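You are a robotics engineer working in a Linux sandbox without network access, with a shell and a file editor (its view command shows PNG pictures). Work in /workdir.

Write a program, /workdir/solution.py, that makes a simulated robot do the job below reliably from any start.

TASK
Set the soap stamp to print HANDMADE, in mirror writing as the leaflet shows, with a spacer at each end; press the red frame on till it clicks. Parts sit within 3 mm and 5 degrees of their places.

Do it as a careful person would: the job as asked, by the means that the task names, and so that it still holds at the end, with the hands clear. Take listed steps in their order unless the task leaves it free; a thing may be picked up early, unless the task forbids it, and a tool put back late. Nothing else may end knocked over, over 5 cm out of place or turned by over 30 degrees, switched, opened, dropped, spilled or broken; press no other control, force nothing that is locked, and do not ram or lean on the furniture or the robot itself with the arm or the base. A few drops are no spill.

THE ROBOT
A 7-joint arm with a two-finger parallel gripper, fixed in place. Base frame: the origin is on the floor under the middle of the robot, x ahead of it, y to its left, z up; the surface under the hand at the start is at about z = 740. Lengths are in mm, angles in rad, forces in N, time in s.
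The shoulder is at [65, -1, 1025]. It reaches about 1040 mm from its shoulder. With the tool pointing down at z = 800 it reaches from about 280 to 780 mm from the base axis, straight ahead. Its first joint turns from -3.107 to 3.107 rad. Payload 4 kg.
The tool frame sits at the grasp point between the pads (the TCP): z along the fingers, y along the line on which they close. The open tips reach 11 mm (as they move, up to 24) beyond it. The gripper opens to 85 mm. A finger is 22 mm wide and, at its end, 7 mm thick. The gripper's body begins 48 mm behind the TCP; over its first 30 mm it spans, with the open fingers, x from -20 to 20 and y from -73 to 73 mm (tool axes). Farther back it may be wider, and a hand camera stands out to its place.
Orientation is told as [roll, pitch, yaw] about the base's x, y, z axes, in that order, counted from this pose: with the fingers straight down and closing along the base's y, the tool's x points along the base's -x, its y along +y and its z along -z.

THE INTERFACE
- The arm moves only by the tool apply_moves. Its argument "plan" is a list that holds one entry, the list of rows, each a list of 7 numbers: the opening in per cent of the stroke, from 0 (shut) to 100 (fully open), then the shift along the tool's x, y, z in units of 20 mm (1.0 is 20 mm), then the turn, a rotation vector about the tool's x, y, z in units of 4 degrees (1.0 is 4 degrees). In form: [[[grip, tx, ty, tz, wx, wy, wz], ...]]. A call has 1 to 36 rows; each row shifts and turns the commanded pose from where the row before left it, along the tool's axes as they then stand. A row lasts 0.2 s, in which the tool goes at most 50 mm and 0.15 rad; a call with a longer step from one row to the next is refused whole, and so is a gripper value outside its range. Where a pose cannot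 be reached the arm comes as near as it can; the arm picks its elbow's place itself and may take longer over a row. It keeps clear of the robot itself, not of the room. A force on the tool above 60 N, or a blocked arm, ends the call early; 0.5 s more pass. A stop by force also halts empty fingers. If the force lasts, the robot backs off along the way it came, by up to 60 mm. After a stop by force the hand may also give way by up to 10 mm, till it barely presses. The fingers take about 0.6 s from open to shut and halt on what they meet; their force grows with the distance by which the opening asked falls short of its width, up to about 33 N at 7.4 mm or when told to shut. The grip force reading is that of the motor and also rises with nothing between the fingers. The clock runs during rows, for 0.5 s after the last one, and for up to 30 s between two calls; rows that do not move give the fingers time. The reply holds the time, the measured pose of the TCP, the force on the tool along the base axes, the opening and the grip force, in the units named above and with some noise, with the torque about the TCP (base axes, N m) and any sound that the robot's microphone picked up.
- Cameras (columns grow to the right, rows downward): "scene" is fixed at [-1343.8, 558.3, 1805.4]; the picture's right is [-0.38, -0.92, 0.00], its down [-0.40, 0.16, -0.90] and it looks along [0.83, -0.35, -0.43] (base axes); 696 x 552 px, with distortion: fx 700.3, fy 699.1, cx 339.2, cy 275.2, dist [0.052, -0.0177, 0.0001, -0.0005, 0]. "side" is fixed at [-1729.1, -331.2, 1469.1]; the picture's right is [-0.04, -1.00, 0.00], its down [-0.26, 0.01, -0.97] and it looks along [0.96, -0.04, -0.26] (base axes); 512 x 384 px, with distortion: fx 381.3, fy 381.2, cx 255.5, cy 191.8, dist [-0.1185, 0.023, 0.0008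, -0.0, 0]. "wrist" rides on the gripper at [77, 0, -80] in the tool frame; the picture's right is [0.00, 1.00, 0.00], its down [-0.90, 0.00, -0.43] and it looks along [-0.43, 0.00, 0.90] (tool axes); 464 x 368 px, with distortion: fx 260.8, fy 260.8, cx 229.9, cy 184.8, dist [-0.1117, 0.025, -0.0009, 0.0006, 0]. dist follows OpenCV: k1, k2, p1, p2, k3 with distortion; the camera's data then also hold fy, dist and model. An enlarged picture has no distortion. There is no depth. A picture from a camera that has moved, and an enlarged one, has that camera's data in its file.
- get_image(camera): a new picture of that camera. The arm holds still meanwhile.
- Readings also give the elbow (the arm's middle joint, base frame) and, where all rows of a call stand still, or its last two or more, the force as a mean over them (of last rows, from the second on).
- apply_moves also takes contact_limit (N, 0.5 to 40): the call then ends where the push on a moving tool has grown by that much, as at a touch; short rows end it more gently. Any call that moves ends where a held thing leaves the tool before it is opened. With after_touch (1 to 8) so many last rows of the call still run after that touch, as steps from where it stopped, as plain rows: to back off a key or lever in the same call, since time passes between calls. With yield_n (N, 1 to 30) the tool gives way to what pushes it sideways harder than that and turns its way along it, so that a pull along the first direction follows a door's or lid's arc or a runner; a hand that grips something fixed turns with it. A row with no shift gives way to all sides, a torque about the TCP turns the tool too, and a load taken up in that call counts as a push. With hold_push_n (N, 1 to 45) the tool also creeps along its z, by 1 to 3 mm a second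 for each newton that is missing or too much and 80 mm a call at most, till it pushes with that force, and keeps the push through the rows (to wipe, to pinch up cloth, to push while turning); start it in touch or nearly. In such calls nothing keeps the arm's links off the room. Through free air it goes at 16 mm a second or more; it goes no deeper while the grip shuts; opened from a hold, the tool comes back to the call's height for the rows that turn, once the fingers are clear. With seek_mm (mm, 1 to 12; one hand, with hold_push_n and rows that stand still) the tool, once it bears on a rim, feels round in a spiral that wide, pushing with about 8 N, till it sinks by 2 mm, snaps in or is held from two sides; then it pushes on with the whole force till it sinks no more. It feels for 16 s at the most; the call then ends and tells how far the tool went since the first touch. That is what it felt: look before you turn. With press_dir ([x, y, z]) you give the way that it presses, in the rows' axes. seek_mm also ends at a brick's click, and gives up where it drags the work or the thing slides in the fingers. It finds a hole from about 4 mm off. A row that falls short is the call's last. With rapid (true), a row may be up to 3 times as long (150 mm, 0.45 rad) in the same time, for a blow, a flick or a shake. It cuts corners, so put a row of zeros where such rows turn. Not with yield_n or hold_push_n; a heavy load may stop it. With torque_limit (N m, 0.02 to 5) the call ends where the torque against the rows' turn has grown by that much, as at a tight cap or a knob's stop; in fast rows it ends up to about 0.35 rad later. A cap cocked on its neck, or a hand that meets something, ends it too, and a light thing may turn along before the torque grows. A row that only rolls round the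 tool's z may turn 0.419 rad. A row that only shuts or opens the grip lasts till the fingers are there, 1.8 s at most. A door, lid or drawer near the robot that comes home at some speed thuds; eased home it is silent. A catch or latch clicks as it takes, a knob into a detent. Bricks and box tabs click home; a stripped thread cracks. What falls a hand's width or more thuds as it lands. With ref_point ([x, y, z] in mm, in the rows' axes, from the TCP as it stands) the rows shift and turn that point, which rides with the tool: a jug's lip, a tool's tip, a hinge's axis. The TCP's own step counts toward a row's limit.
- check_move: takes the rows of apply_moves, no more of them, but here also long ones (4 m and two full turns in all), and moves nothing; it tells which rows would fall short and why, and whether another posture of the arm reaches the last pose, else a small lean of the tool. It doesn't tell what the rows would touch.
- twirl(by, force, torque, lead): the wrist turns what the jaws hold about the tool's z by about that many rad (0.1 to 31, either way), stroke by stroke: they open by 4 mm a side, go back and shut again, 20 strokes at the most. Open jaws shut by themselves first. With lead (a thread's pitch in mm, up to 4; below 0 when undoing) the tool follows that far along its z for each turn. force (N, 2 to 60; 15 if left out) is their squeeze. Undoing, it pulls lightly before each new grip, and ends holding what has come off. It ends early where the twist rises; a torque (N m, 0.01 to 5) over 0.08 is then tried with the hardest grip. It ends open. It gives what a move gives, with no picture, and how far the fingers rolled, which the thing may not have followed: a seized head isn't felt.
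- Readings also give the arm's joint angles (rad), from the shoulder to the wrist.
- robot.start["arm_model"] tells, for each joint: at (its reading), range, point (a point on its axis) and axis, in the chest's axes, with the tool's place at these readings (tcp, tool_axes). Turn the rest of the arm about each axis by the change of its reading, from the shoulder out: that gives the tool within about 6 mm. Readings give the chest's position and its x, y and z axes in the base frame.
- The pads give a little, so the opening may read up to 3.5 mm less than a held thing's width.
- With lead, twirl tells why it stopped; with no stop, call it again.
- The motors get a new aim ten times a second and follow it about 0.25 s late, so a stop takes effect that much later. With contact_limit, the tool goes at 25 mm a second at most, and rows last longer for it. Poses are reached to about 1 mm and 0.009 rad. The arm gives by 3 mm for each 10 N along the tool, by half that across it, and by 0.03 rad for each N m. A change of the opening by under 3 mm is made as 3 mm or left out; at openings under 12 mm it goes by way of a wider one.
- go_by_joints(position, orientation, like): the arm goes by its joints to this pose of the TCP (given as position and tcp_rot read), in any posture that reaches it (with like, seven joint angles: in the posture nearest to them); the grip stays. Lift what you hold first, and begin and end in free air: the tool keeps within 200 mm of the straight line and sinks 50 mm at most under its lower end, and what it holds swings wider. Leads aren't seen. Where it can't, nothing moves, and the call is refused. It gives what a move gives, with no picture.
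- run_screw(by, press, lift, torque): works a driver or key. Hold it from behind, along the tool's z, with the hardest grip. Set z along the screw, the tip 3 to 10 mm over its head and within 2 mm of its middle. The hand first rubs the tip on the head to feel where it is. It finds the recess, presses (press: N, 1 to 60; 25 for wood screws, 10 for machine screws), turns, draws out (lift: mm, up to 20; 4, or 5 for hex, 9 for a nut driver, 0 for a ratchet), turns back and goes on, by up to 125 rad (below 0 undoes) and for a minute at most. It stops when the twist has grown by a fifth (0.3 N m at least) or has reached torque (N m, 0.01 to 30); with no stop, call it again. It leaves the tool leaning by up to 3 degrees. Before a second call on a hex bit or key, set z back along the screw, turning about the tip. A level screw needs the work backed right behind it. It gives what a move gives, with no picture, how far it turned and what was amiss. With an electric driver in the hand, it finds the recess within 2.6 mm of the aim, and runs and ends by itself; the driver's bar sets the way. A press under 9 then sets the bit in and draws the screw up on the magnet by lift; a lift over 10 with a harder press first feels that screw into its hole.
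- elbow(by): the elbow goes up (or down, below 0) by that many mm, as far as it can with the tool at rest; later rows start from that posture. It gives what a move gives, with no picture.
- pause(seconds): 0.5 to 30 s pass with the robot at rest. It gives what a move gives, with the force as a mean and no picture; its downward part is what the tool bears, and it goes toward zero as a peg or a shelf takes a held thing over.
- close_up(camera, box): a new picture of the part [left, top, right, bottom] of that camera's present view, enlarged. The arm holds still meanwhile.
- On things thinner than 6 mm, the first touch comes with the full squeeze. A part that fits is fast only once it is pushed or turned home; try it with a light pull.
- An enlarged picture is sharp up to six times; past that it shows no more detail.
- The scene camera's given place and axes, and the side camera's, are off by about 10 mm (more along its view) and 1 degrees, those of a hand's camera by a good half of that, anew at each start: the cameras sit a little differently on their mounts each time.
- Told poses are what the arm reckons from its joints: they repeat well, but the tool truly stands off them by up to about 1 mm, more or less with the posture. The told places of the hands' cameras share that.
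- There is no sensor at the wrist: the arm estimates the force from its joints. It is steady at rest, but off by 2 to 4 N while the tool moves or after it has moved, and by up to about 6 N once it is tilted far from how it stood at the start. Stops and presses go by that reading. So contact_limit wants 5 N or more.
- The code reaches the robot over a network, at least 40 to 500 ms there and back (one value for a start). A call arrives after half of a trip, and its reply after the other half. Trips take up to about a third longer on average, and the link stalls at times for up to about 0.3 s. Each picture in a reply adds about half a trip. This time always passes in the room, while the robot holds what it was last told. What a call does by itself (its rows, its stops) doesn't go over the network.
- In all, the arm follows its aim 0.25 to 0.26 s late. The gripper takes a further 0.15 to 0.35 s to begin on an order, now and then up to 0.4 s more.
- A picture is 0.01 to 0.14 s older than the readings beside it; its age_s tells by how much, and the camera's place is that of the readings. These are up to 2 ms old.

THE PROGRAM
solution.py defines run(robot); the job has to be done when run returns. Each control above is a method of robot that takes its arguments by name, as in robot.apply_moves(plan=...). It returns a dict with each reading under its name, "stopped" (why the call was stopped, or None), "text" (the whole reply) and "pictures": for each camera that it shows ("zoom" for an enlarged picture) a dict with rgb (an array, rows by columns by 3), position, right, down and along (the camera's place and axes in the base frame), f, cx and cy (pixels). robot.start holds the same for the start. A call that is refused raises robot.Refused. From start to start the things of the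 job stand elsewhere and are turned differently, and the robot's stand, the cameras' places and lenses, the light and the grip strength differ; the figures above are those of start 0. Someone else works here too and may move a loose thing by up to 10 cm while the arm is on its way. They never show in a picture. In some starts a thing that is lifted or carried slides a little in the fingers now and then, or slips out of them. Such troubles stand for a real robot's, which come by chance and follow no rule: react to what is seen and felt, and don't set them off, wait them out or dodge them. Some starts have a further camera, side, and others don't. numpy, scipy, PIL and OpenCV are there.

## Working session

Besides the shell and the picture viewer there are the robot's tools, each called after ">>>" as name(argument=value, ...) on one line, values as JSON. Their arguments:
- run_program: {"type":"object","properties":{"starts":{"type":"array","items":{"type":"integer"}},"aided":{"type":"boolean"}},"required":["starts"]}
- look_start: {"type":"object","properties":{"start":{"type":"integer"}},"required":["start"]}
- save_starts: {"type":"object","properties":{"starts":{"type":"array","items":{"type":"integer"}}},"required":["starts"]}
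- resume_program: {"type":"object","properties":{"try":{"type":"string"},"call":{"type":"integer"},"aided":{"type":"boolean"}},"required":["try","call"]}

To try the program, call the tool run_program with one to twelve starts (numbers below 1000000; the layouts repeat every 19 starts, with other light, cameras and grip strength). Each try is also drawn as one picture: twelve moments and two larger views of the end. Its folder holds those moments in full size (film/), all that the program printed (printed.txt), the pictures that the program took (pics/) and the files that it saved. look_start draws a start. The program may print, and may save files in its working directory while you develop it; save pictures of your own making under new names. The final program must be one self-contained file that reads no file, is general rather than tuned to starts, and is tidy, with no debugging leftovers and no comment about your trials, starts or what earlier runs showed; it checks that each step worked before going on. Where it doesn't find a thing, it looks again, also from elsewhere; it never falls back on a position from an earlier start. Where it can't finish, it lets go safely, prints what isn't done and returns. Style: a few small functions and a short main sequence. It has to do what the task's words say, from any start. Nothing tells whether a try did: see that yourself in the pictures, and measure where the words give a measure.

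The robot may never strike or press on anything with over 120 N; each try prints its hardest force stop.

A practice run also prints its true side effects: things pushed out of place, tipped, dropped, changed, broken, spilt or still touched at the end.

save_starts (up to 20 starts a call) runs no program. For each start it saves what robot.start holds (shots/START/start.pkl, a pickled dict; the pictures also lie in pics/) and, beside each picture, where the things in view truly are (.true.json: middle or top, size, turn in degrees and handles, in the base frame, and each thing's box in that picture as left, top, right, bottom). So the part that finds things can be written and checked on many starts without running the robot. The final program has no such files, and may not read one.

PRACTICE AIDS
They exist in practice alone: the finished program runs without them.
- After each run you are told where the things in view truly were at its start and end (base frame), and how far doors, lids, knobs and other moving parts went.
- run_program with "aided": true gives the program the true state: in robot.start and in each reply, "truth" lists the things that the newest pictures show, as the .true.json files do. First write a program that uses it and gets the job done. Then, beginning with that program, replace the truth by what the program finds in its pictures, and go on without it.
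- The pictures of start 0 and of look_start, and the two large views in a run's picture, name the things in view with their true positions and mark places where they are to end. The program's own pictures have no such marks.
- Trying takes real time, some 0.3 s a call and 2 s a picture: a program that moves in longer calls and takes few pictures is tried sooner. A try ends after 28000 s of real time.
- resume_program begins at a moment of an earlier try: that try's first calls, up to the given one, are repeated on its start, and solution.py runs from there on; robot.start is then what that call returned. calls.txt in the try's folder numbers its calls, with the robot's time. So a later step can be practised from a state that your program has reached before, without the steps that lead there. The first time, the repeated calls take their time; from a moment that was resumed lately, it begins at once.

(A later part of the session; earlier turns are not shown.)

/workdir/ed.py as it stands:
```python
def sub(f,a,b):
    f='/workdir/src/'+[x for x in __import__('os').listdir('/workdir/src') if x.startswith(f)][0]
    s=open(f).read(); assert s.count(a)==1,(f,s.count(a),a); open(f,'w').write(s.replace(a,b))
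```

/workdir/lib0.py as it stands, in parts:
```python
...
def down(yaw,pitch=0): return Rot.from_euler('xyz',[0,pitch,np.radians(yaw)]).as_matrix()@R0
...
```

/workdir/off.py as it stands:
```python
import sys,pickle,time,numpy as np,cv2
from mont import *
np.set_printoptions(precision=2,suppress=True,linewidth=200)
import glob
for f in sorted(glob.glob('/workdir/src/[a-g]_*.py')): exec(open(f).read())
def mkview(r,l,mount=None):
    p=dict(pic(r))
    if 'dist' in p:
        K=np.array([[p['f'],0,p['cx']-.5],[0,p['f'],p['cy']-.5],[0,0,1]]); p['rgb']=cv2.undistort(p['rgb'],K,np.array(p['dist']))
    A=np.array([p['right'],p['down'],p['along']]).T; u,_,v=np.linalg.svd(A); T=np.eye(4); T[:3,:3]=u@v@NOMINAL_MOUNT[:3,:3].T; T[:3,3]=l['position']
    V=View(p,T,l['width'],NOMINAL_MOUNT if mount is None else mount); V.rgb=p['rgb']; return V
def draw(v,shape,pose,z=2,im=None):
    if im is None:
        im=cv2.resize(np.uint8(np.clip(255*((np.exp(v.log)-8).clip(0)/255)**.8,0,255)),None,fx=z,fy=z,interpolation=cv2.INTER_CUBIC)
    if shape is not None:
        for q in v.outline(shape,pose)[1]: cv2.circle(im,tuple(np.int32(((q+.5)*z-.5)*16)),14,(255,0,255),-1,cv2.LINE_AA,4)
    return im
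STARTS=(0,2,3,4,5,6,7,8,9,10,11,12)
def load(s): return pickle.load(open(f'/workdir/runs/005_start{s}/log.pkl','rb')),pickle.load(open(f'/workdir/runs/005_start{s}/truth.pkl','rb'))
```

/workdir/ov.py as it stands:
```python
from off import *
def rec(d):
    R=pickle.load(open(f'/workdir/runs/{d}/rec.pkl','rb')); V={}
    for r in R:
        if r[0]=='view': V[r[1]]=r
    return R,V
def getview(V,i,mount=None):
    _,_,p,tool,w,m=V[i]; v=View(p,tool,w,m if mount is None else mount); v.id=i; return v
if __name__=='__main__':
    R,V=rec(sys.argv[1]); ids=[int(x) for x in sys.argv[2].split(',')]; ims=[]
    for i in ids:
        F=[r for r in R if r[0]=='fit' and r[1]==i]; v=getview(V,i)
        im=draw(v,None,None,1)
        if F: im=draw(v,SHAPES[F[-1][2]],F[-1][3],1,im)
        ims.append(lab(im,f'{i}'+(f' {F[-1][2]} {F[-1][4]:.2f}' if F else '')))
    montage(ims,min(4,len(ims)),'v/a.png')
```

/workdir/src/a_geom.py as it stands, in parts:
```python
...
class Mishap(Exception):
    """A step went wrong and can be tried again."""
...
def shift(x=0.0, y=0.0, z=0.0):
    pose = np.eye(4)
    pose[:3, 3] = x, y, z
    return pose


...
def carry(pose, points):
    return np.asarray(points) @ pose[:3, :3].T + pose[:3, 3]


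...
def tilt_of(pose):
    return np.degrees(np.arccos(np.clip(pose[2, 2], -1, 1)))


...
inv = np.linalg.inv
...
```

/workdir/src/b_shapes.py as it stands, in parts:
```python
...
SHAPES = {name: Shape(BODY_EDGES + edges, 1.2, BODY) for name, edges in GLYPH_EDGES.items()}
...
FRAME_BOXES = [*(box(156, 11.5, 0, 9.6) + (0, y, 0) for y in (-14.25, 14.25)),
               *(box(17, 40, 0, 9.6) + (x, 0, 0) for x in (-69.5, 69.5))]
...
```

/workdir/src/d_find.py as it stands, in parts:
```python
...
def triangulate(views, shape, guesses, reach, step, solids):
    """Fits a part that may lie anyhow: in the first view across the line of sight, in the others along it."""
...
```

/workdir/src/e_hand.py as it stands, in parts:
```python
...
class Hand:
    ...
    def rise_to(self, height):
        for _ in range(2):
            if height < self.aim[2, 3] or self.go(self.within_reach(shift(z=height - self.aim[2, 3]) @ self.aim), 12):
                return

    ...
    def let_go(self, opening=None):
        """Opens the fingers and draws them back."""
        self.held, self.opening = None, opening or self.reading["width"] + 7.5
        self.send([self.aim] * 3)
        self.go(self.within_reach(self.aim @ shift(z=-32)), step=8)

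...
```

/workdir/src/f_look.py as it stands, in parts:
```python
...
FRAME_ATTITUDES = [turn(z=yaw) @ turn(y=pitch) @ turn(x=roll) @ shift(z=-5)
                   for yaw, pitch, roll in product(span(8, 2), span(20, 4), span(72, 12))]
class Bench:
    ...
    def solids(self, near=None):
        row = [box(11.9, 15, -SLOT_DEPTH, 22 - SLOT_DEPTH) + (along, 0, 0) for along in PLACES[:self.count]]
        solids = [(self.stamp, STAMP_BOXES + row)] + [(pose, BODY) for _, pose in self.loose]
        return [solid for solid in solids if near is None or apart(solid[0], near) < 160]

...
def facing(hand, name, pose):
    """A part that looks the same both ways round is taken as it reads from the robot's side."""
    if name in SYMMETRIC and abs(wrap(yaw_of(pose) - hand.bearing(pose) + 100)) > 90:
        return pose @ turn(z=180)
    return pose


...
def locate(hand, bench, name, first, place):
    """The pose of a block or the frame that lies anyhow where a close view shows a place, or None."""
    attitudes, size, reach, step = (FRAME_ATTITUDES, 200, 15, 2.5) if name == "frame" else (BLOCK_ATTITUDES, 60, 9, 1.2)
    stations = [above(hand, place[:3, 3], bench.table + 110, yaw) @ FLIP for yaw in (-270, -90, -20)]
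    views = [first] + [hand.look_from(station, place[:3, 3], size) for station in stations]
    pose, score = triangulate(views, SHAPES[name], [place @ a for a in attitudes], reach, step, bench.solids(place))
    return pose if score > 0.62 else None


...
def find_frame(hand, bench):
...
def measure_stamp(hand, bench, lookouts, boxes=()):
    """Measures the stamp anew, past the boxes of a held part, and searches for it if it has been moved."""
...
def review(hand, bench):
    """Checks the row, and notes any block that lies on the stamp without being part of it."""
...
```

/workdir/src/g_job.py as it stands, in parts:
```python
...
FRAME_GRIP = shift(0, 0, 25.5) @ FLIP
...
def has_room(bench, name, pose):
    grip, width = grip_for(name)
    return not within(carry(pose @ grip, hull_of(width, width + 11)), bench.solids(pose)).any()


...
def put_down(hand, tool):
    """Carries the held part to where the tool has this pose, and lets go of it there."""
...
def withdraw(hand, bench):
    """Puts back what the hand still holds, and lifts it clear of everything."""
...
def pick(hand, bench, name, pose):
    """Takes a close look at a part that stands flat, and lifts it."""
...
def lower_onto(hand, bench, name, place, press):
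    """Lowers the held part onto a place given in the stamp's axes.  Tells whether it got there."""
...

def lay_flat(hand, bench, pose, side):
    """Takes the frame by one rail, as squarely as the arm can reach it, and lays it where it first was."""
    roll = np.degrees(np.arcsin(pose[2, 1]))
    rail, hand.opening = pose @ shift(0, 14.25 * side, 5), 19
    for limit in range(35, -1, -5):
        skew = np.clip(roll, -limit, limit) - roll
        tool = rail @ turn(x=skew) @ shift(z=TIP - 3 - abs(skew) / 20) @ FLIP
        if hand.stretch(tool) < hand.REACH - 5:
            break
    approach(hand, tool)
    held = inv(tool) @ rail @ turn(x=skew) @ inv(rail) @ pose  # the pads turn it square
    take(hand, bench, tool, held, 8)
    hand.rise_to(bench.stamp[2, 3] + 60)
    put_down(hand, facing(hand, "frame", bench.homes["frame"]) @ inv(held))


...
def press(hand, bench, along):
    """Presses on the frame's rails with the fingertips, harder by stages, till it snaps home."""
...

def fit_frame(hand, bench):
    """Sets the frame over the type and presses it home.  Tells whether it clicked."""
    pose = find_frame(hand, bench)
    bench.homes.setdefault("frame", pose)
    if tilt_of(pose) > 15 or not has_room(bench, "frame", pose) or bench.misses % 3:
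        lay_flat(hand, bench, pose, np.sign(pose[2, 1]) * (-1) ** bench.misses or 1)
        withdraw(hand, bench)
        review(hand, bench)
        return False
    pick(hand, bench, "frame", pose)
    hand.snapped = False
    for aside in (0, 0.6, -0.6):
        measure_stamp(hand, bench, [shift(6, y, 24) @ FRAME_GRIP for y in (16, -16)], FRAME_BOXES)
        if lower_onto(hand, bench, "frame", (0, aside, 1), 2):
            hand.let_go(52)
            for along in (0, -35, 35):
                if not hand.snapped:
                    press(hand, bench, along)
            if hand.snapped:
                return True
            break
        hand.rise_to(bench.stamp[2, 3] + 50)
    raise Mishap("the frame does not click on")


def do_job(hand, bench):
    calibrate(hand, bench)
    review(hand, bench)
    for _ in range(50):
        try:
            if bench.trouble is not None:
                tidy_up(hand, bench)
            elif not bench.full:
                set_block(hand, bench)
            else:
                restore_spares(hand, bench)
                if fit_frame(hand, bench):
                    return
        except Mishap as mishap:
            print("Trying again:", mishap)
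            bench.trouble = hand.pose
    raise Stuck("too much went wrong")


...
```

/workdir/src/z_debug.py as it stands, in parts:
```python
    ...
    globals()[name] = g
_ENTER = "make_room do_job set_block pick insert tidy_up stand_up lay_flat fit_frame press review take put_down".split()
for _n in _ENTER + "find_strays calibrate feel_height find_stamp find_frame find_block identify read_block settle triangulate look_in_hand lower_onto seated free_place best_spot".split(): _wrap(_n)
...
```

View /workdir/v/a.png

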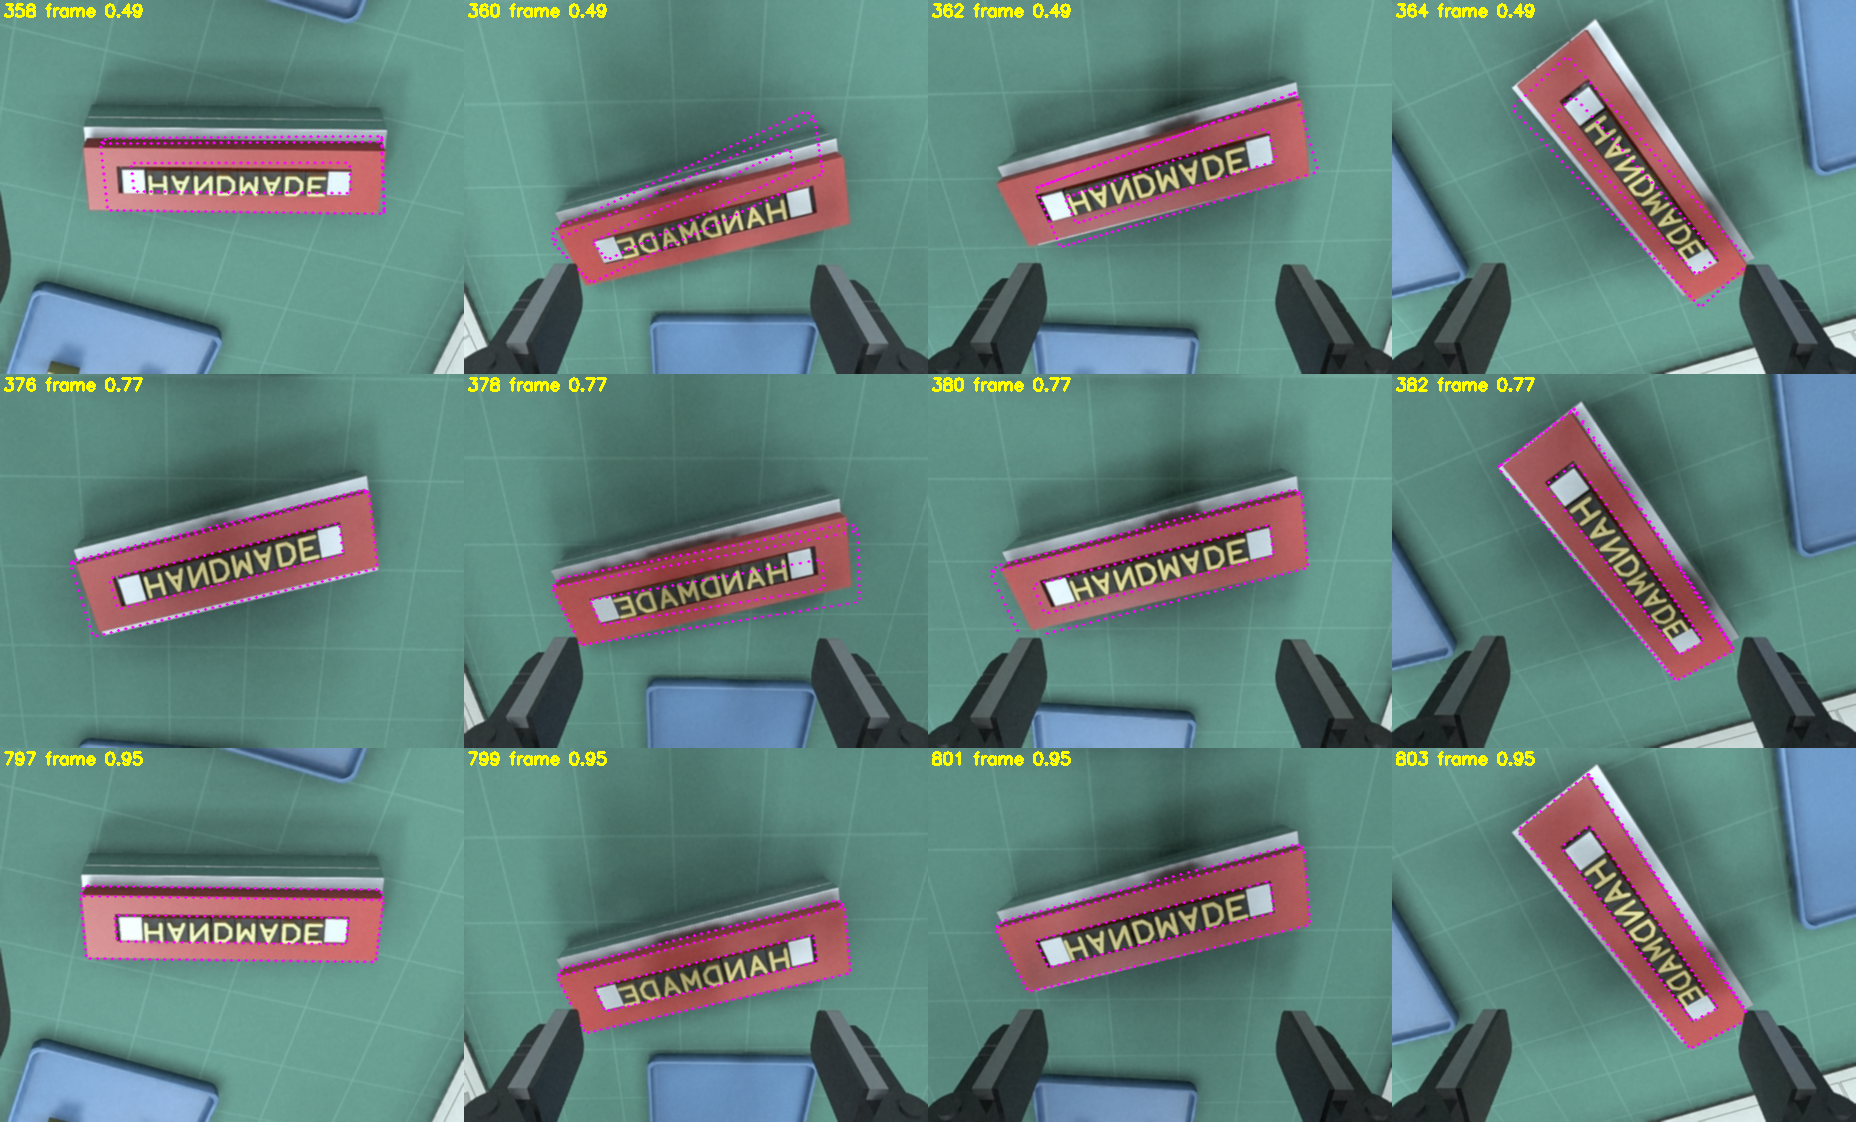

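```bash
cd /workdir && cat > e1.py <<'EOF'
from ed import sub
sub('f','''    pose, score = triangulate(views, SHAPES[name], [place @ a for a in attitudes], reach, step, bench.solids(place))
''','''    solids = [] if name == "frame" else bench.solids(place)  # a falling frame may have shifted the stamp
    pose, score = triangulate(views, SHAPES[name], [place @ a for a in attitudes], reach, step, solids)
''')
s=open('/workdir/src/g_job.py').read()
a=s.index('def fit_frame'); b=s.index('def do_job')
s=s[:a]+'''def fetch_frame(hand, bench):
    """Picks up the frame.  Tells whether it did, or whether something had to be put right first."""
    pose, again = find_frame(hand, bench), "frame" in bench.homes
    home = facing(hand, "frame", bench.homes.setdefault("frame", pose))
    low = pose[2, 3] < bench.table + 8
    if tilt_of(pose) > 15 or (low and not has_room(bench, "frame", pose)) or bench.misses % 4 > 1:
        lay_flat(hand, bench, pose, home)
        return False
    if low and again:
        review(hand, bench)
    if bench.full:
        pick(hand, bench, "frame", pose)
        hand.origin = hand.origin if low else home @ FRAME_GRIP
    return bench.full


def fit_frame(hand, bench):
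    """Sets the held frame over the type and presses it till it clicks."""
    hand.snapped = False
    for aside in (0, 0.6, -0.6):
        measure_stamp(hand, bench, [shift(6, y, 24) @ FRAME_GRIP for y in (16, -16)], FRAME_BOXES)
        if lower_onto(hand, bench, "frame", (0, aside, 1), 2):
            hand.let_go(52)
            for along in (0, -35, 35):
                if not hand.snapped:
                    press(hand, bench, along)
            break
        hand.rise_to(bench.stamp[2, 3] + 50)
    if not hand.snapped:
        raise Mishap("the frame does not click on")


'''+s[b:]
open('/workdir/src/g_job.py','w').write(s)
sub('g','''                if fit_frame(hand, bench):
                    return
''','''                if fetch_frame(hand, bench):
                    fit_frame(hand, bench)
                    return
''')
sub('g','''def lay_flat(hand, bench, pose, side):
    """Takes the frame by one rail, as squarely as the arm can reach it, and lays it where it first was."""
    roll = np.degrees(np.arcsin(pose[2, 1]))
''','''def lay_flat(hand, bench, pose, home):
    """Takes the frame by one rail, the upper one first, as squarely as the arm can reach it, and lays it down."""
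    roll, side = np.degrees(np.arcsin(pose[2, 1])), np.copysign(1, pose[2, 1]) * (-1) ** bench.misses
''')
sub('g','''    put_down(hand, facing(hand, "frame", bench.homes["frame"]) @ inv(held))
''','''    put_down(hand, home @ inv(held))
    withdraw(hand, bench)
''')
sub('z','"make_room do_job','"fetch_frame make_room do_job')
EOF
python3 e1.py; cat > p11.py <<'EOF'
from ov import *
import os
for d in sys.argv[1:]:
    R,V=rec(d); T={r[1]:r[2] for r in R if r[0]=='truth'}; out=[]
    for r in [r for r in R if r[0]=='tri' and r[4]>2][:6]:
        views=[getview(V,i) for i in r[1]]
        pose,sc=triangulate(views,SHAPES['frame'],[r[2]@a for a in FRAME_ATTITUDES],r[3],r[4],[])
        t=[t for t in T[r[1][-1]] if 'keeper' in t['name']][0]
        print(d,r[1][-1],'%.2f'%sc,carry(pose,(0,0,4.8))-t['centre'],'tilt %.0f'%tilt_of(pose),t['tilt'],flush=True)
EOF
python3 p11.py 021_start29 019_start13 019_start1 013_start0
```

```text
021_start29 336 0.97 [ 0.75  0.2  -1.01] tilt 0 0
021_start29 364 0.93 [ 0.73 -0.05 -0.49] tilt 0 0
021_start29 373 0.92 [ 0.47  0.16 -0.98] tilt 1 0
021_start29 382 0.94 [ 0.81 -0.   -0.31] tilt 0 0
021_start29 401 0.94 [ 0.18  0.01 -0.37] tilt 0 0
021_start29 410 0.93 [-0.06 -0.05 -0.48] tilt 0 0
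019_start13 564 0.98 [ 0.52 -0.36 -1.52] tilt 0 0
019_start13 592 0.67 [ 3.92  0.65 -6.91] tilt 29 0
019_start13 601 0.94 [ 0.55  0.03 -0.91] tilt 0 0
019_start13 627 0.94 [-0.42 -0.32 -1.84] tilt 51 51
019_start13 642 0.94 [-0.43 -0.28 -1.98] tilt 51 51
019_start13 657 0.94 [-0.27 -0.35 -1.94] tilt 52 51
019_start1 570 0.96 [ 0.23 -0.13 -1.53] tilt 1 0
019_start1 597 0.91 [-0.09  0.45 -1.27] tilt 35 34
019_start1 635 0.96 [-0.33  0.64 -1.56] tilt 0 0
019_start1 657 0.95 [-0.38 -0.47 -1.5 ] tilt 46 46
019_start1 695 0.96 [ 0.33  0.34 -1.67] tilt 0 0
013_start0 499 0.97 [-0.59  0.11 -0.54] tilt 0 0
013_start0 525 0.92 [-0.31  0.35 -0.66] tilt 3 0
013_start0 546 0.92 [-0.16  0.33 -1.1 ] tilt 3 0
013_start0 572 0.93 [ 0.    0.92 -0.71] tilt 34 34
013_start0 596 0.97 [-0.61  0.62 -0.54] tilt 0 0
```

```bash
cd /workdir && ls && wc -l src/*.py && cat build.sh && cat src/a_geom.py src/b_shapes.py src/c_view.py
```

```text
__pycache__
b1.py
b2.py
b3.py
build.sh
e1.py
ed.py
exp.py
lib0.py
m1.py
m2.py
m3.py
m4.py
meas.py
mont.py
mounts.pkl
o1.py
o2.py
o3.py
o4.py
off.py
ov.py
p1.py
p10.py
p11.py
p2.py
p3.py
p4.py
p5.py
p6.py
p7.py
p8.py
p9.py
pics
res.py
rev.pkl
runs
shots
sm.sh
soak.py
soak.sh
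solution.py
src
src_v1
src_v2
start0
t1.py
v
x.py
x1.npy
  112 src/a_geom.py
   74 src/b_shapes.py
  144 src/c_view.py
   94 src/d_find.py
  153 src/e_hand.py
  231 src/f_look.py
  358 src/g_job.py
   72 src/z_debug.py
 1238 total
#!/bin/sh
cd /workdir
if [ "$1" = final ]; then cat src/[a-y]_*.py > solution.py; else cat src/[a-z]_*.py > solution.py; fi
python3 -m py_compile solution.py && wc -l solution.py
"""Sets the soap stamp to print HANDMADE and locks the type with the red frame.

Poses are 4x4 matrices in mm and degrees.  A part's origin is the middle of its
underside (the stamp's: of its top), x runs along the row of type and y is a letter's up.
"""
from contextlib import suppress
from itertools import product

import cv2
import numpy as np
from scipy.optimize import least_squares
from scipy.spatial.transform import Rotation

ROW = ["spacer", *reversed("HANDMADE"), "spacer"]
PLACES = [-54.6 + 11.85 * k for k in range(9)] + [53.6]  # along the slot
STAMP_HEIGHT, SLOT_DEPTH, TRAY_FLOOR = 24, 10, 3.5


class Mishap(Exception):
    """A step went wrong and can be tried again."""


class Stuck(Exception):
    """The job cannot go on."""


# ---------------------------------------------------------------- geometry

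def shift(x=0.0, y=0.0, z=0.0):
    pose = np.eye(4)
    pose[:3, 3] = x, y, z
    return pose


def turn(x=0.0, y=0.0, z=0.0):
    pose = np.eye(4)
    pose[:3, :3] = Rotation.from_rotvec([x, y, z], degrees=True).as_matrix()
    return pose


def nudge(six):
    return shift(*six[:3]) @ turn(*six[3:])


def carry(pose, points):
    return np.asarray(points) @ pose[:3, :3].T + pose[:3, 3]


def six_of(pose):
    return np.r_[pose[:3, 3], Rotation.from_matrix(pose[:3, :3]).as_rotvec(degrees=True)]


def yaw_of(pose):
    return np.degrees(np.arctan2(pose[1, 0] - pose[0, 1], pose[0, 0] + pose[1, 1]))


def tilt_of(pose):
    return np.degrees(np.arccos(np.clip(pose[2, 2], -1, 1)))


def wrap(angle):
    return (angle + 180) % 360 - 180


def apart(a, b):
    return np.linalg.norm(a[:2, 3] - b[:2, 3])


def span(reach, step):
    return step * np.arange(-round(reach / step), round(reach / step) + 1)


def grid(reach, step):
    """Points round the origin, as far as reach along x and y, or along each axis if it has three values."""
    return np.array(list(product(*(span(r, step) for r in (reach if np.ndim(reach) else (reach, reach, 0))))))


def box(length, width, bottom, top):
    return np.array([[-length / 2, -width / 2, bottom], [length / 2, width / 2, top]])


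def fill(boxes, step):
    """Points throughout the boxes."""
    return np.array([point for low, high in boxes
                     for point in product(*(np.linspace(a, b, int((b - a) / step) + 2) for a, b in zip(low, high)))])


def within(points, solids):
    """Which points lie in one of the solids; a solid is a pose with boxes."""
    found = np.zeros(len(points), bool)
    for pose, boxes in solids:
        local = carry(inv(pose), points)
        for low, high in boxes:
            found |= ((local > low) & (local < high)).all(1)
    return found


def hidden(points, eye, solids):
    """Which points one of the solids screens from the eye."""
    found = np.zeros(len(points), bool)
    for pose, boxes in solids:
        local, rays = carry(inv(pose), points).T.copy(), pose[:3, :3].T @ (eye - points).T + 1e-9
        t = ((np.reshape(boxes, (-1, 2, 3)) + [[0.05], [-0.05]])[..., None] - local) / rays
        enters, leaves = t.min(1).max(1), t.max(1).min(1)
        found |= ((enters < leaves) & (leaves > 0)).any(0)
    return found


inv = np.linalg.inv
FLIP = turn(y=180)  # from a part's axes to those of a tool pointing down on it


# ---------------------------------------------------------------- the parts

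def rectangle(length, width, z):
    return np.array([[-1, -1, 0], [1, -1, 0], [1, 1, 0], [-1, 1, 0]]) * [length / 2, width / 2, 0] + [0, 0, z]


def loop(corners):
    return list(zip(corners, np.roll(corners, -1, axis=0)))


def box_edges(limits):
    low, high = (rectangle(*2 * limits[1, :2], z) for z in limits[:, 2])
    return loop(low) + loop(high) + list(zip(low, high))


class Shape:
    """A part's edges as points with tangents, its solid boxes, and the colours its edges show in."""

    def __init__(self, edges, step, boxes=(), colours=np.eye(3)):
        points, tangents = [], []
        for a, b in edges:
            length = np.linalg.norm(b - a)
            count = int(round(length / step))
            points += [a + (b - a) * (i + 0.5) / count for i in range(count)]
            tangents += [(b - a) / length] * count
        self.points, self.tangents = np.array(points), np.array(tangents)
        self.boxes, self.colours = boxes, np.float32(colours)


GLYPH_TOP = 24
GLYPH_STROKES = {  # centre lines in half widths and half heights, as read in print
    "H": [[(-1, -1), (-1, 1)], [(1, -1), (1, 1)], [(-1, 0), (1, 0)]],
    "A": [[(-1, -1), (0, 1), (1, -1)], [(-0.6, -0.3), (0.6, -0.3)]],
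    "N": [[(-1, -1), (-1, 1), (1, -1), (1, 1)]],
    "D": [[(-1, -1), (-1, 1), (0.3, 1), (1, 0.5), (1, -0.5), (0.3, -1), (-1, -1)]],
    "M": [[(-1, -1), (-1, 1), (0, -0.38), (1, 1), (1, -1)]],
    "E": [[(1, -1), (-1, -1), (-1, 1), (1, 1)], [(-1, 0), (0.33, 0)]],
    "T": [[(-1, 1), (1, 1)], [(0, 1), (0, -1)]],
    "L": [[(-1, 1), (-1, -1), (1, -1)]],
}


def glyph_picture(letter, yaw, size, scale):
    """The mirrored letter from above, white on black, x along the columns and y along the rows."""
    picture = np.zeros((size, size), np.uint8)
    for stroke in GLYPH_STROKES[letter]:
        line = np.multiply(stroke, (-3.8, 5.25)) @ turn(z=yaw)[:2, :2].T * scale + (size - 1) / 2
        cv2.polylines(picture, [np.int32(np.round(line * 16))], False, 255, round(1.9 * scale), shift=4)
    return picture


def glyph_edges(letter):
    contours, _ = cv2.findContours(glyph_picture(letter, 0, 801, 40), cv2.RETR_LIST, cv2.CHAIN_APPROX_NONE)
    outlines = [(cv2.approxPolyDP(c, 2, True)[:, 0] - 400) / 40 for c in contours]
    return [edge for o in outlines for edge in loop(np.c_[o, np.full(len(o), GLYPH_TOP)])]


BODY = [box(11.8, 19.8, 0, 9.5), box(11.8, 15, 9.5, 21.5)]
BODY_EDGES = box_edges(BODY[0]) + box_edges(BODY[1])
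GLYPH_EDGES = {"spacer": [], **{letter: glyph_edges(letter) for letter in GLYPH_STROKES}}
FACES = {name: Shape(loop(rectangle(11.8, 15, 21.5)) + edges, 0.8) for name, edges in GLYPH_EDGES.items()}
SHAPES = {name: Shape(BODY_EDGES + edges, 1.2, BODY) for name, edges in GLYPH_EDGES.items()}
SHAPES["block"] = SHAPES["spacer"]  # one whose face has not been read
FRAME_BOXES = [*(box(156, 11.5, 0, 9.6) + (0, y, 0) for y in (-14.25, 14.25)),
               *(box(17, 40, 0, 9.6) + (x, 0, 0) for x in (-69.5, 69.5))]
SHAPES["frame"] = Shape(box_edges(box(156, 40, 0, 9.6)) + loop(rectangle(122, 17, 9.6)), 4, FRAME_BOXES)
STAMP_EDGES = loop(rectangle(160, 52, 0))
STAMP_BOXES = [box(160, 52, -STAMP_HEIGHT, -SLOT_DEPTH),
               *(box(160, 15.7, -SLOT_DEPTH - 1, 0) + (0, y, 0) for y in (-18.15, 18.15)),
               *(box(19.4, 52, -SLOT_DEPTH - 1, 0) + (x, 0, 0) for x in (-70.3, 70.3)),
               *(box(6, 6, 0, 7) + (x, 0, 0) for x in (-70, 70))]
SHAPES["stamp"] = Shape(STAMP_EDGES + 2 * STAMP_EDGES[1::2], 4, STAMP_BOXES, [[1, -1, 0]])  # the ends count threefold


# ---------------------------------------------------------------- pictures

NOMINAL_MOUNT = shift(77, 0, -80) @ turn(y=-25.474) @ turn(z=90)  # the hand camera in the tool's axes
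TIP = 24.4  # how far the nearly shut fingers reach beyond the grasp point


def finger_boxes(width):
    """The room that the gripper takes at this opening, in the tool's axes."""
    tip = TIP - max(0, width - 25) ** 2 / 270
    parts = [(11, 0, 7.5, tip), (11, 4, 17, tip - 12), (12, 10, 30, tip - 38), (19, 6, 65, tip - 60)]
    return np.array([[[-x, y0, -70], [x, y1, z]] for x, near, far, z in parts
                     for y0, y1 in ((width / 2 + near, width / 2 + far), (-width / 2 - far, -width / 2 - near))])


class View:
    """An undistorted picture from the hand camera, with the tool's pose at that moment."""

    def __init__(self, picture, tool, width, mount):
        self.log = np.log(cv2.GaussianBlur(np.float32(picture["rgb"]), (0, 0), 0.8) + 8)
        self.lens = np.array([[picture["f"], 0, picture["cx"] - 0.5], [0, picture["f"], picture["cy"] - 0.5], [0, 0, 1]])
        self.tool, self.mount, self.screens = tool, mount, [(tool, finger_boxes(width))]

    @property
    def eye(self):
        return (self.tool @ self.mount)[:3, 3]

    def project(self, points):
        pixels = cv2.perspectiveTransform(points.reshape(1, -1, 3), self.lens @ inv(self.tool @ self.mount)[:3])
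        return pixels.reshape(*points.shape[:-1], 2) if points.size else points[..., :2]

    def scale(self, point):
        """Pixels to the mm at this point."""
        return self.lens[0, 0] / carry(inv(self.tool @ self.mount), point)[2]

    def shows(self, points):
        pixels = self.project(points)
        inside = ((pixels > 2) & (pixels < np.array(self.log.shape[1::-1]) - 3)).all(1)
        return inside & ~hidden(points, self.eye, self.screens)

    def outline(self, shape, pose):
        """The shape's visible edge points, with their pixels and the edges' normals in the picture."""
        placed = carry(pose, shape.points)
        keep = self.shows(placed) & ~hidden(placed, self.eye, [(pose, shape.boxes)])
        pixels = self.project(placed[keep])
        along = self.project(carry(pose, shape.points[keep] + 0.1 * shape.tangents[keep])) - pixels
        normals = along[:, ::-1] * (1, -1) / (np.linalg.norm(along, axis=1)[:, None] + 1e-9)
        return shape.points[keep], pixels, normals

    def plan(self, pose, reach, step):
        """Points on a grid in the pose's xy plane, the picture's colours there, and which of them it shows."""
        x, y = np.meshgrid(span(reach, step), span(reach, step))
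        points = carry(pose, np.dstack([x, y, 0 * x]))
        return points, sample(self.log, self.project(points)), self.shows(points.reshape(-1, 3)).reshape(x.shape)

    def erase(self, solids):
        """Paints over the solids in a cold colour like the mat's; what is red stays."""
        mask = np.zeros(self.log.shape[:2], np.uint8)
        for pose, boxes in solids:
            for limits in boxes:
                corners = self.project(carry(pose, fill([limits + [[-2], [2]]], 1000)))
                cv2.fillConvexPoly(mask, cv2.convexHull(np.int32(np.round(corners))), 1)
        self.log[(mask > 0) & (tint(self.log)[..., 0] < 0.45)] = 3, 4, 3

    def edge_field(self, colours, blur):
        """Edge strength, saturating at 1, as a vector at twice the angle of the edge's normal."""
        image = cv2.GaussianBlur(self.log, (0, 0), blur) @ colours.T
        down, right = np.gradient(image * blur, axis=(0, 1))
        energy = (right ** 2 + down ** 2).sum(2) + 0.02 ** 2
        return np.float32(np.dstack([(right ** 2 - down ** 2).sum(2) / energy, (2 * right * down).sum(2) / energy]))


def tint(colours):
    """Red and blue over green."""
    return colours[..., ::2] - colours[..., 1:2]


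def sample(image, pixels, border=cv2.BORDER_REPLICATE):
    return np.atleast_3d(cv2.remap(image, np.float32(pixels), None, cv2.INTER_LINEAR, borderMode=border))


def rank(views, shape, poses, offsets=((0, 0, 0),), blur=0.15):
    """Each pose, shifted by the offset at which its edges agree best with the views, and that score; best first."""
    fields = [view.edge_field(shape.colours, max(0.8, blur * view.scale(poses[0][:3, 3]))) for view in views]
    offsets, ranking = np.asarray(offsets), []
    for pose in poses:
        sums, count = np.zeros(len(offsets)), 0
        for view, field in zip(views, fields):
            points, _, normals = view.outline(shape, pose)
            if len(points):
                seen = sample(field, view.project(carry(pose, points) + offsets[:, None]), cv2.BORDER_CONSTANT)
                wanted = np.c_[normals[:, 0] ** 2 - normals[:, 1] ** 2, 2 * normals.prod(1)]
                sums += seen.reshape(len(offsets), -1) @ wanted.ravel()
            count += max(len(points), len(shape.points) / 4)
        ranking.append((shift(*offsets[sums.argmax()]) @ pose, sums.max() / count))
    return sorted(ranking, key=lambda entry: -entry[1])


def agreement(view, shape, pose, give=0):
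    """How well the shape's edges are seen there, or up to give mm aside."""
    return rank([view], shape, [pose], grid(give, 0.3))[0][1]


def trace(view, shape, pose, reach):
    """Visible points of the shape, the strongest edge within reach of each, and the edges' normals per mm."""
    points, pixels, normals = view.outline(shape, pose)
    if not len(points):
        return points, pixels, normals
    scale = view.scale(pose[:3, 3])
    steps = span(np.ceil(reach * scale + 1), 0.5)
    lines = pixels[:, None] + normals[:, None] * steps[:, None]
    sideways = normals[:, None, ::-1] * (1, -1)
    profiles = sum(sample(view.log, lines + k * sideways) for k in (-2, 0, 2)) @ shape.colours.T
    slope = np.linalg.norm(np.gradient(profiles, axis=1), axis=2)
    peak = np.clip(slope.argmax(1), 1, len(steps) - 2)
    before, top, after = (slope[np.arange(len(peak)), peak + k] for k in (-1, 0, 1))
    found = (top > before) & (top > after)
    offset = steps[peak] + 0.25 * (before - after) / np.minimum(before - 2 * top + after, -1e-9)
    return points[found], (pixels + normals * offset[:, None])[found], normals[found] / scale


def refine(views, shape, pose, slack, reaches=(0.6, 0.3), mount_slack=(0,) * 6, guesses=None):
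    """Fits the pose to the edges in the views; slack says how freely each of its six values may change.

    With mount_slack the camera's mount is fitted too, beginning with a guess of the pose for each view.
    """
    slack, mount = np.r_[slack, mount_slack], views[0].mount
    values, guesses = np.zeros(12), guesses or [pose] * len(views)

    def misfits(free):
        values[slack > 0] = free
        for view in views:
            view.mount = mount @ nudge(values[6:])
        fitted = pose @ nudge(values[:6])
        gaps = np.concatenate([((view.project(carry(fitted, points)) - pixels) * normals).sum(1)
                               for view, (points, pixels, normals) in zip(views, traces)])
        return np.r_[np.sign(gaps) * np.sqrt(np.log1p((3 * gaps / reach) ** 2)), free / slack[slack > 0]]

    for reach in reaches:
        traces = [trace(view, shape, guess, reach) for view, guess in zip(views, guesses)]
        misfits(least_squares(misfits, values[slack > 0], max_nfev=30).x)
        guesses = [pose @ nudge(values[:6])] * len(views)
    return guesses[0]
```

```bash
cd /workdir && cat src/d_find.py src/e_hand.py
```

```text
# ---------------------------------------------------------------- finding parts in a picture

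SYMMETRIC = ("H", "N", "spacer", "frame", "stamp")  # the same both ways round
FLAT = (2, 2, 0, 0, 0, 3)  # slack for a part that stands flat on a known level,
LEVEL = (2, 2, 2, 0, 0, 3)  # on an unknown level,
FREE = (3, 3, 3, 5, 5, 5)  # and for one that lies anyhow


def without_large(image, size):
    """The image without its bright patches that are more than size pixels across."""
    _, labels, stats, _ = cv2.connectedComponentsWithStats(cv2.erode(np.uint8(image > 0.5), None))
    large = (labels > 0) & (stats[:, 2:4].max(1) > size)[labels]
    return image * (1 - cv2.dilate(np.uint8(large), None, iterations=2))


def best_spot(view, level, size, gap, red=False):
    """The pose on this level where something of this size stands out best from mat and trays, and its score."""
    ahead = (view.tool @ view.mount)[:3, 2]
    points, colours, shown = view.plan(shift(*view.eye + ahead * (level - view.eye[2]) / ahead[2]), 320, 2)
    warmth = np.where(shown, tint(colours)[..., 0], -0.15)
    thing, redness = np.clip((warmth + 0.2) / 0.14, 0, 1), np.clip((warmth - 0.25) / 0.2, 0, 1)
    wanted = np.where(shown, redness, 0.4) if red else without_large(thing - redness, (max(size) + 60) / 2)
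    x, y = np.meshgrid(*[span(max(size) / 2 + gap + 16, 2)] * 2)
    yaws, scores = np.arange(0, 180, 4 if size[0] != size[1] else 180), []
    for cos, sin in zip(np.cos(np.radians(yaws)), np.sin(np.radians(yaws))):
        beyond = np.maximum(abs(x * cos + y * sin) - size[0] / 2, abs(y * cos - x * sin) - size[1] / 2)
        inside, around = (beyond < 0) & (beyond > (-10 if red else -30)), (beyond > gap) & (beyond < gap + 8)
        scores.append(cv2.filter2D(wanted, -1, inside / inside.sum()) - cv2.filter2D(thing, -1, around / around.sum()))
    k, row, column = np.unravel_index(np.argmax(scores), np.shape(scores))
    return shift(*points[row, column]) @ turn(z=yaws[k]), scores[k][row, column]


def bare_spot(view, near):
    """The pose nearest to a given one on the table where the mat is bare all round."""
    points, colours, shown = view.plan(near, 150, 2)
    tints = cv2.blur(tint(colours), (3, 3))
    mat = shown & (abs(tints - np.median(tints[shown & (tints[..., 0] < -0.2)], axis=0)).max(2) < 0.16)
    room = 2 * cv2.distanceTransform(np.pad(np.uint8(mat), 1), cv2.DIST_L2, 5)[1:-1, 1:-1]
    merit = np.minimum(room, 60) - 0.15 * np.linalg.norm(points - near[:3, 3], axis=2)
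    return shift(*points.reshape(-1, 3)[merit.argmax()])


def read_glyph(view, place, reach):
    """The letter that stands within reach of a place, or None, and its pose."""
    scale, size, guesses = 4, 57, []
    brightness = np.exp(view.plan(shift(*place[:3, 3] + (0, 0, GLYPH_TOP)), reach + 7, 1 / scale)[1][..., 0])
    for letter, yaw in product(GLYPH_STROKES, range(0, 360, 8)):
        glyph = cv2.GaussianBlur(np.float32(glyph_picture(letter, yaw, size, scale)), (0, 0), 1.2)
        _, likeness, _, (column, row) = cv2.minMaxLoc(cv2.matchTemplate(brightness, glyph, cv2.TM_CCOEFF_NORMED))
        spot = place[:3, 3] + (column / scale - reach, row / scale - reach, 0)
        guesses.append((likeness, letter, shift(*spot) @ turn(z=yaw)))
    readings = []
    for likeness, letter, pose in sorted(guesses, key=lambda guess: -guess[0])[:25]:
        pose, score = rank([view], SHAPES[letter], [pose @ turn(z=t) for t in (-3, 0, 3)], grid(0.3, 0.3))[0]
        readings.append(((likeness + score) / 2, letter, pose))
    score, letter, pose = max(readings, key=lambda reading: reading[0])
    return letter if score > 0.7 else None, pose


def settle(views, name, pose, reach, swing, slack=LEVEL):
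    """Fits a part that stands flat within reach (mm) and swing (degrees) of a pose.  Returns pose and score."""
    shape, large = SHAPES[name], name in ("stamp", "frame")
    step = 1.5 if large else 0.7
    for reach, step, turns in ((reach, step, span(swing, 1 if large else 4)), (step, step / 3, span(1, 1))):
        pose, _ = rank(views[-1:], shape, [pose @ turn(z=t) for t in turns], grid(reach, step), blur=step / 2)[0]
    pose = refine(views, shape, pose, slack, (1.5, 0.8) if large else (0.6, 0.3))
    return pose, agreement(views[-1], shape, pose)


def read_block(view, place, reach):
    """The name of the block that stands upright within reach of a place, or None, and its pose."""
    letter, pose = read_glyph(view, place, reach)
    if letter:
        return letter, pose
    pose, score = settle([view], "spacer", place, reach, 90, FLAT)
    red, blue = tint(sample(view.log, view.project(carry(pose, [grid(4, 1) + (0, 0, 22)])))).mean((0, 1))
    return "spacer" if score > 0.5 and abs(red - blue) < 0.3 else None, pose


def triangulate(views, shape, guesses, reach, step, solids):
    """Fits a part that may lie anyhow: in the first view across the line of sight, in the others along it."""
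    sight = guesses[0][:3, 3] - views[0].eye
    camera = Rotation.align_vectors([sight], [(0, 0, 1)])[0]
    ranking = rank(views[:1], shape, guesses, camera.apply(grid(reach, step)), blur=step / 2)
    depths = camera.apply(grid((step, step, 25), step))
    ranking = rank(views, shape, [pose for pose, _ in ranking[:150]], depths, blur=step / 2)
    for view in views:
        view.screens += solids
    poses = [pose for pose, _ in ranking if not within(carry(pose, np.mean(shape.boxes, axis=1)), solids).any()]
    poses = [refine(views, shape, pose, FREE, (step, step / 2, step / 4)) for pose in poses[:15]]
    fits = [(pose, np.mean([agreement(view, shape, pose, 1.2) for view in views])) for pose in poses]
    return max(fits, key=lambda fit: fit[1], default=(None, 0))


# ---------------------------------------------------------------- the hand

class Hand:
    """The arm with its gripper and camera."""

    REACH, WRIST = 722, 309.5  # shoulder to wrist at most, wrist to grasp point

    def __init__(self, robot):
        self.robot, self.reading = robot, robot.start
        joints = robot.start["arm_model"]["point"]
        self.shoulder = np.add(robot.start["chest position"], (*joints[0][:2], joints[1][2]))
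        self.aim, self.opening, self.mount = self.pose, 85.0, NOMINAL_MOUNT
        self.held = self.origin = None  # the held part in the tool's axes, and the tool where it took it
        self.snapped = False

    @property
    def pose(self):
        pose = shift(*self.reading["position"])
        pose[:3, :3] = Rotation.from_euler("xyz", self.reading["tcp_rot"]).as_matrix()
        return pose @ FLIP

    def bearing(self, pose):
        x, y = pose[:2, 3] - self.shoulder[:2]
        return np.degrees(np.arctan2(y, x))

    def stretch(self, pose):
        """From the shoulder to the wrist with the tool at this pose."""
        return np.linalg.norm(carry(pose, (0, 0, -self.WRIST)) - self.shoulder)

    def within_reach(self, goal):
        """The goal, leant about the fingertips as little as the arm's length demands."""
        sideways = abs(np.sin(np.radians(yaw_of(goal @ FLIP) - self.bearing(goal)))) > 0.5
        leans = (turn(x=angle) if sideways else turn(y=angle) for angle in sorted(span(20, 0.5), key=abs))
        poses = (goal @ shift(z=20) @ lean @ shift(z=-20) for lean in leans)
        return next((pose for pose in poses if self.stretch(pose) < self.REACH), goal)

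    def path_to(self, goal, step):
        """Poses along the straight line to goal, turning the way round that the last joint allows."""
        yaws = np.array([yaw_of(pose @ FLIP) for pose in (self.aim, goal)])
        bearings = np.array([self.bearing(pose) for pose in (self.aim, goal)])
        now = np.degrees(self.reading["joint angles"][-1]) - 180
        now += wrap(yaws[0] - bearings[0] - now)
        then = now + wrap(yaws[1] - bearings[1] - now)
        then += 360 if then < -368 else -360 if then > 8 else 0
        a, b = (np.r_[pose[:3, 3], six_of(turn(z=-yaw) @ pose @ FLIP)[3:5], yaw]
                for pose, yaw in zip((self.aim, goal), bearings + (now, then)))
        count = int(np.ceil(max(np.linalg.norm(b[:3] - a[:3]) / step, abs(b - a)[3:].sum() / 8, 1)))
        return [shift(*p[:3]) @ turn(z=p[5]) @ turn(*p[3:5]) @ FLIP for p in np.linspace(a, b, count + 1)[1:]]

    def call(self, control, **arguments):
        try:
            self.reading = control(**arguments)
        except self.robot.Refused as refusal:
            raise Mishap(f"a move was refused: {refusal}") from None

    def send(self, poses, **options):
        """One call that moves the tool through the poses."""
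        steps = [six_of(inv(a) @ b) / (20, 20, 20, 4, 4, 4) for a, b in zip([self.aim] + poses, poses)]
        rows = [[self.opening / 0.85, *map(float, step)] for step in steps]
        self.call(self.robot.apply_moves, plan=[rows], **options)
        before, self.aim = self.aim, poses[-1]
        heard = self.reading["text"].partition("heard:")[2]
        self.snapped |= "snap" in heard or "click" in heard
        if self.reading["stopped"]:
            nearest = min([before] + poses, key=lambda pose: np.linalg.norm(six_of(inv(pose) @ self.pose)))
            miss = six_of(inv(nearest) @ self.pose)
            on_line = "row's line" in self.reading["stopped"] and abs(miss[3:]).max() < 1
            self.aim = nearest @ shift(*miss[:3]) if on_line else self.pose
        if self.held is not None and self.reading["width"] < 5:
            self.held = None
            raise Mishap("a part slipped out of the fingers")

    def go(self, goal, step=None, touch=None):
        """Moves in a straight line, with touch only till it feels that force.  Tells whether it got there."""
        path = self.path_to(goal, step or (40 if self.held is None else 25)) + [goal]
        for first in range(0, len(path), 36):
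            self.send(path[first:first + 36], **({"contact_limit": touch} if touch else {}))
            miss = six_of(inv(self.aim) @ self.pose)
            if self.reading["stopped"] or (not touch and abs(miss).max() > 4):
                self.aim = self.aim if self.reading["stopped"] else self.pose
                return False
        if not touch:
            self.aim = self.aim @ nudge(miss * (0.3, 0.3, 0.3, 0.15, 0.15, 0.15))
        return True

    def land(self, goal, press):
        """Feels its way to a goal and pushes on by press mm.  Tells whether nothing stopped it well short."""
        way = goal[:3, 3] - self.aim[:3, 3]
        way /= np.linalg.norm(way)
        if self.go(shift(*-14 * way) @ goal, step=4, touch=7):
            self.go(goal, step=1.2, touch=7)
        if (goal[:3, 3] - self.pose[:3, 3]) @ way > 6.5:
            return False
        self.send([shift(*(press - back) * way) @ goal for back in (3, 1.5, 0, 0)])
        return True

    def travel(self, goal):
        """Goes to a pose in free air."""
        if not self.go(self.within_reach(goal)):
            raise Mishap("the hand did not get where it should")

    def rise_to(self, height):
        for _ in range(2):
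            if height < self.aim[2, 3] or self.go(self.within_reach(shift(z=height - self.aim[2, 3]) @ self.aim), 12):
                return

    def unwind(self):
        """Takes up the arm's first posture again if the wrist has flipped over or the elbow has swung out."""
        start, joints = self.robot.start, self.reading["joint angles"]
        if joints[5] < 0 or abs(joints[2]) > 1.5:
            self.rise_to(start["position"][2])
            self.go(shift(*start["position"] - self.aim[:3, 3]) @ self.aim)
            self.call(self.robot.go_by_joints, position=start["position"], orientation=start["tcp_rot"],
                      like=start["joint angles"])
            self.aim = self.pose

    def grip(self, held, least):
        """Shuts the fingers on a part that is at least that wide."""
        opening, self.opening = self.opening, 0
        self.send([self.aim] * 3)
        if self.reading["width"] < least:
            self.let_go(opening)
            raise Mishap("the fingers missed a part")
        self.held, self.origin = held, self.pose

    def let_go(self, opening=None):
        """Opens the fingers and draws them back."""
        self.held, self.opening = None, opening or self.reading["width"] + 7.5
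        self.send([self.aim] * 3)
        self.go(self.within_reach(self.aim @ shift(z=-32)), step=8)

    def look(self, point=None, size=None):
        """A view of everything, or one enlarged to show size mm around a point."""
        frame = self.robot.start["pictures"]["wrist"]
        whole = np.array(frame["rgb"].shape[1::-1])
        middle, half = whole / 2, whole / 2
        if point is not None:
            local = carry(inv(self.pose @ self.mount), point)
            ray = local[:2] / max(local[2], 1)
            half = half * np.clip(size * frame["f"] / max(local[2], 1) / whole[1], 1 / 6, 1)
            middle = np.clip(ray * frame["f"] + (frame["cx"], frame["cy"]), half, whole - half)
        corners = [int(round(c)) for c in (*(middle - half), *(middle + half))]
        picture = self.robot.close_up(camera="wrist", box=corners)["pictures"]["zoom"]
        axes = np.transpose([picture["right"], picture["down"], picture["along"]])
        tool = self.pose
        tool[:3, :3] = Rotation.from_matrix(axes @ NOMINAL_MOUNT[:3, :3].T).as_matrix()
        return View(picture, tool, self.reading["width"], self.mount)

    def look_from(self, station, point=None, size=None):
        self.go(self.within_reach(station))
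        return self.look(point, size)
```

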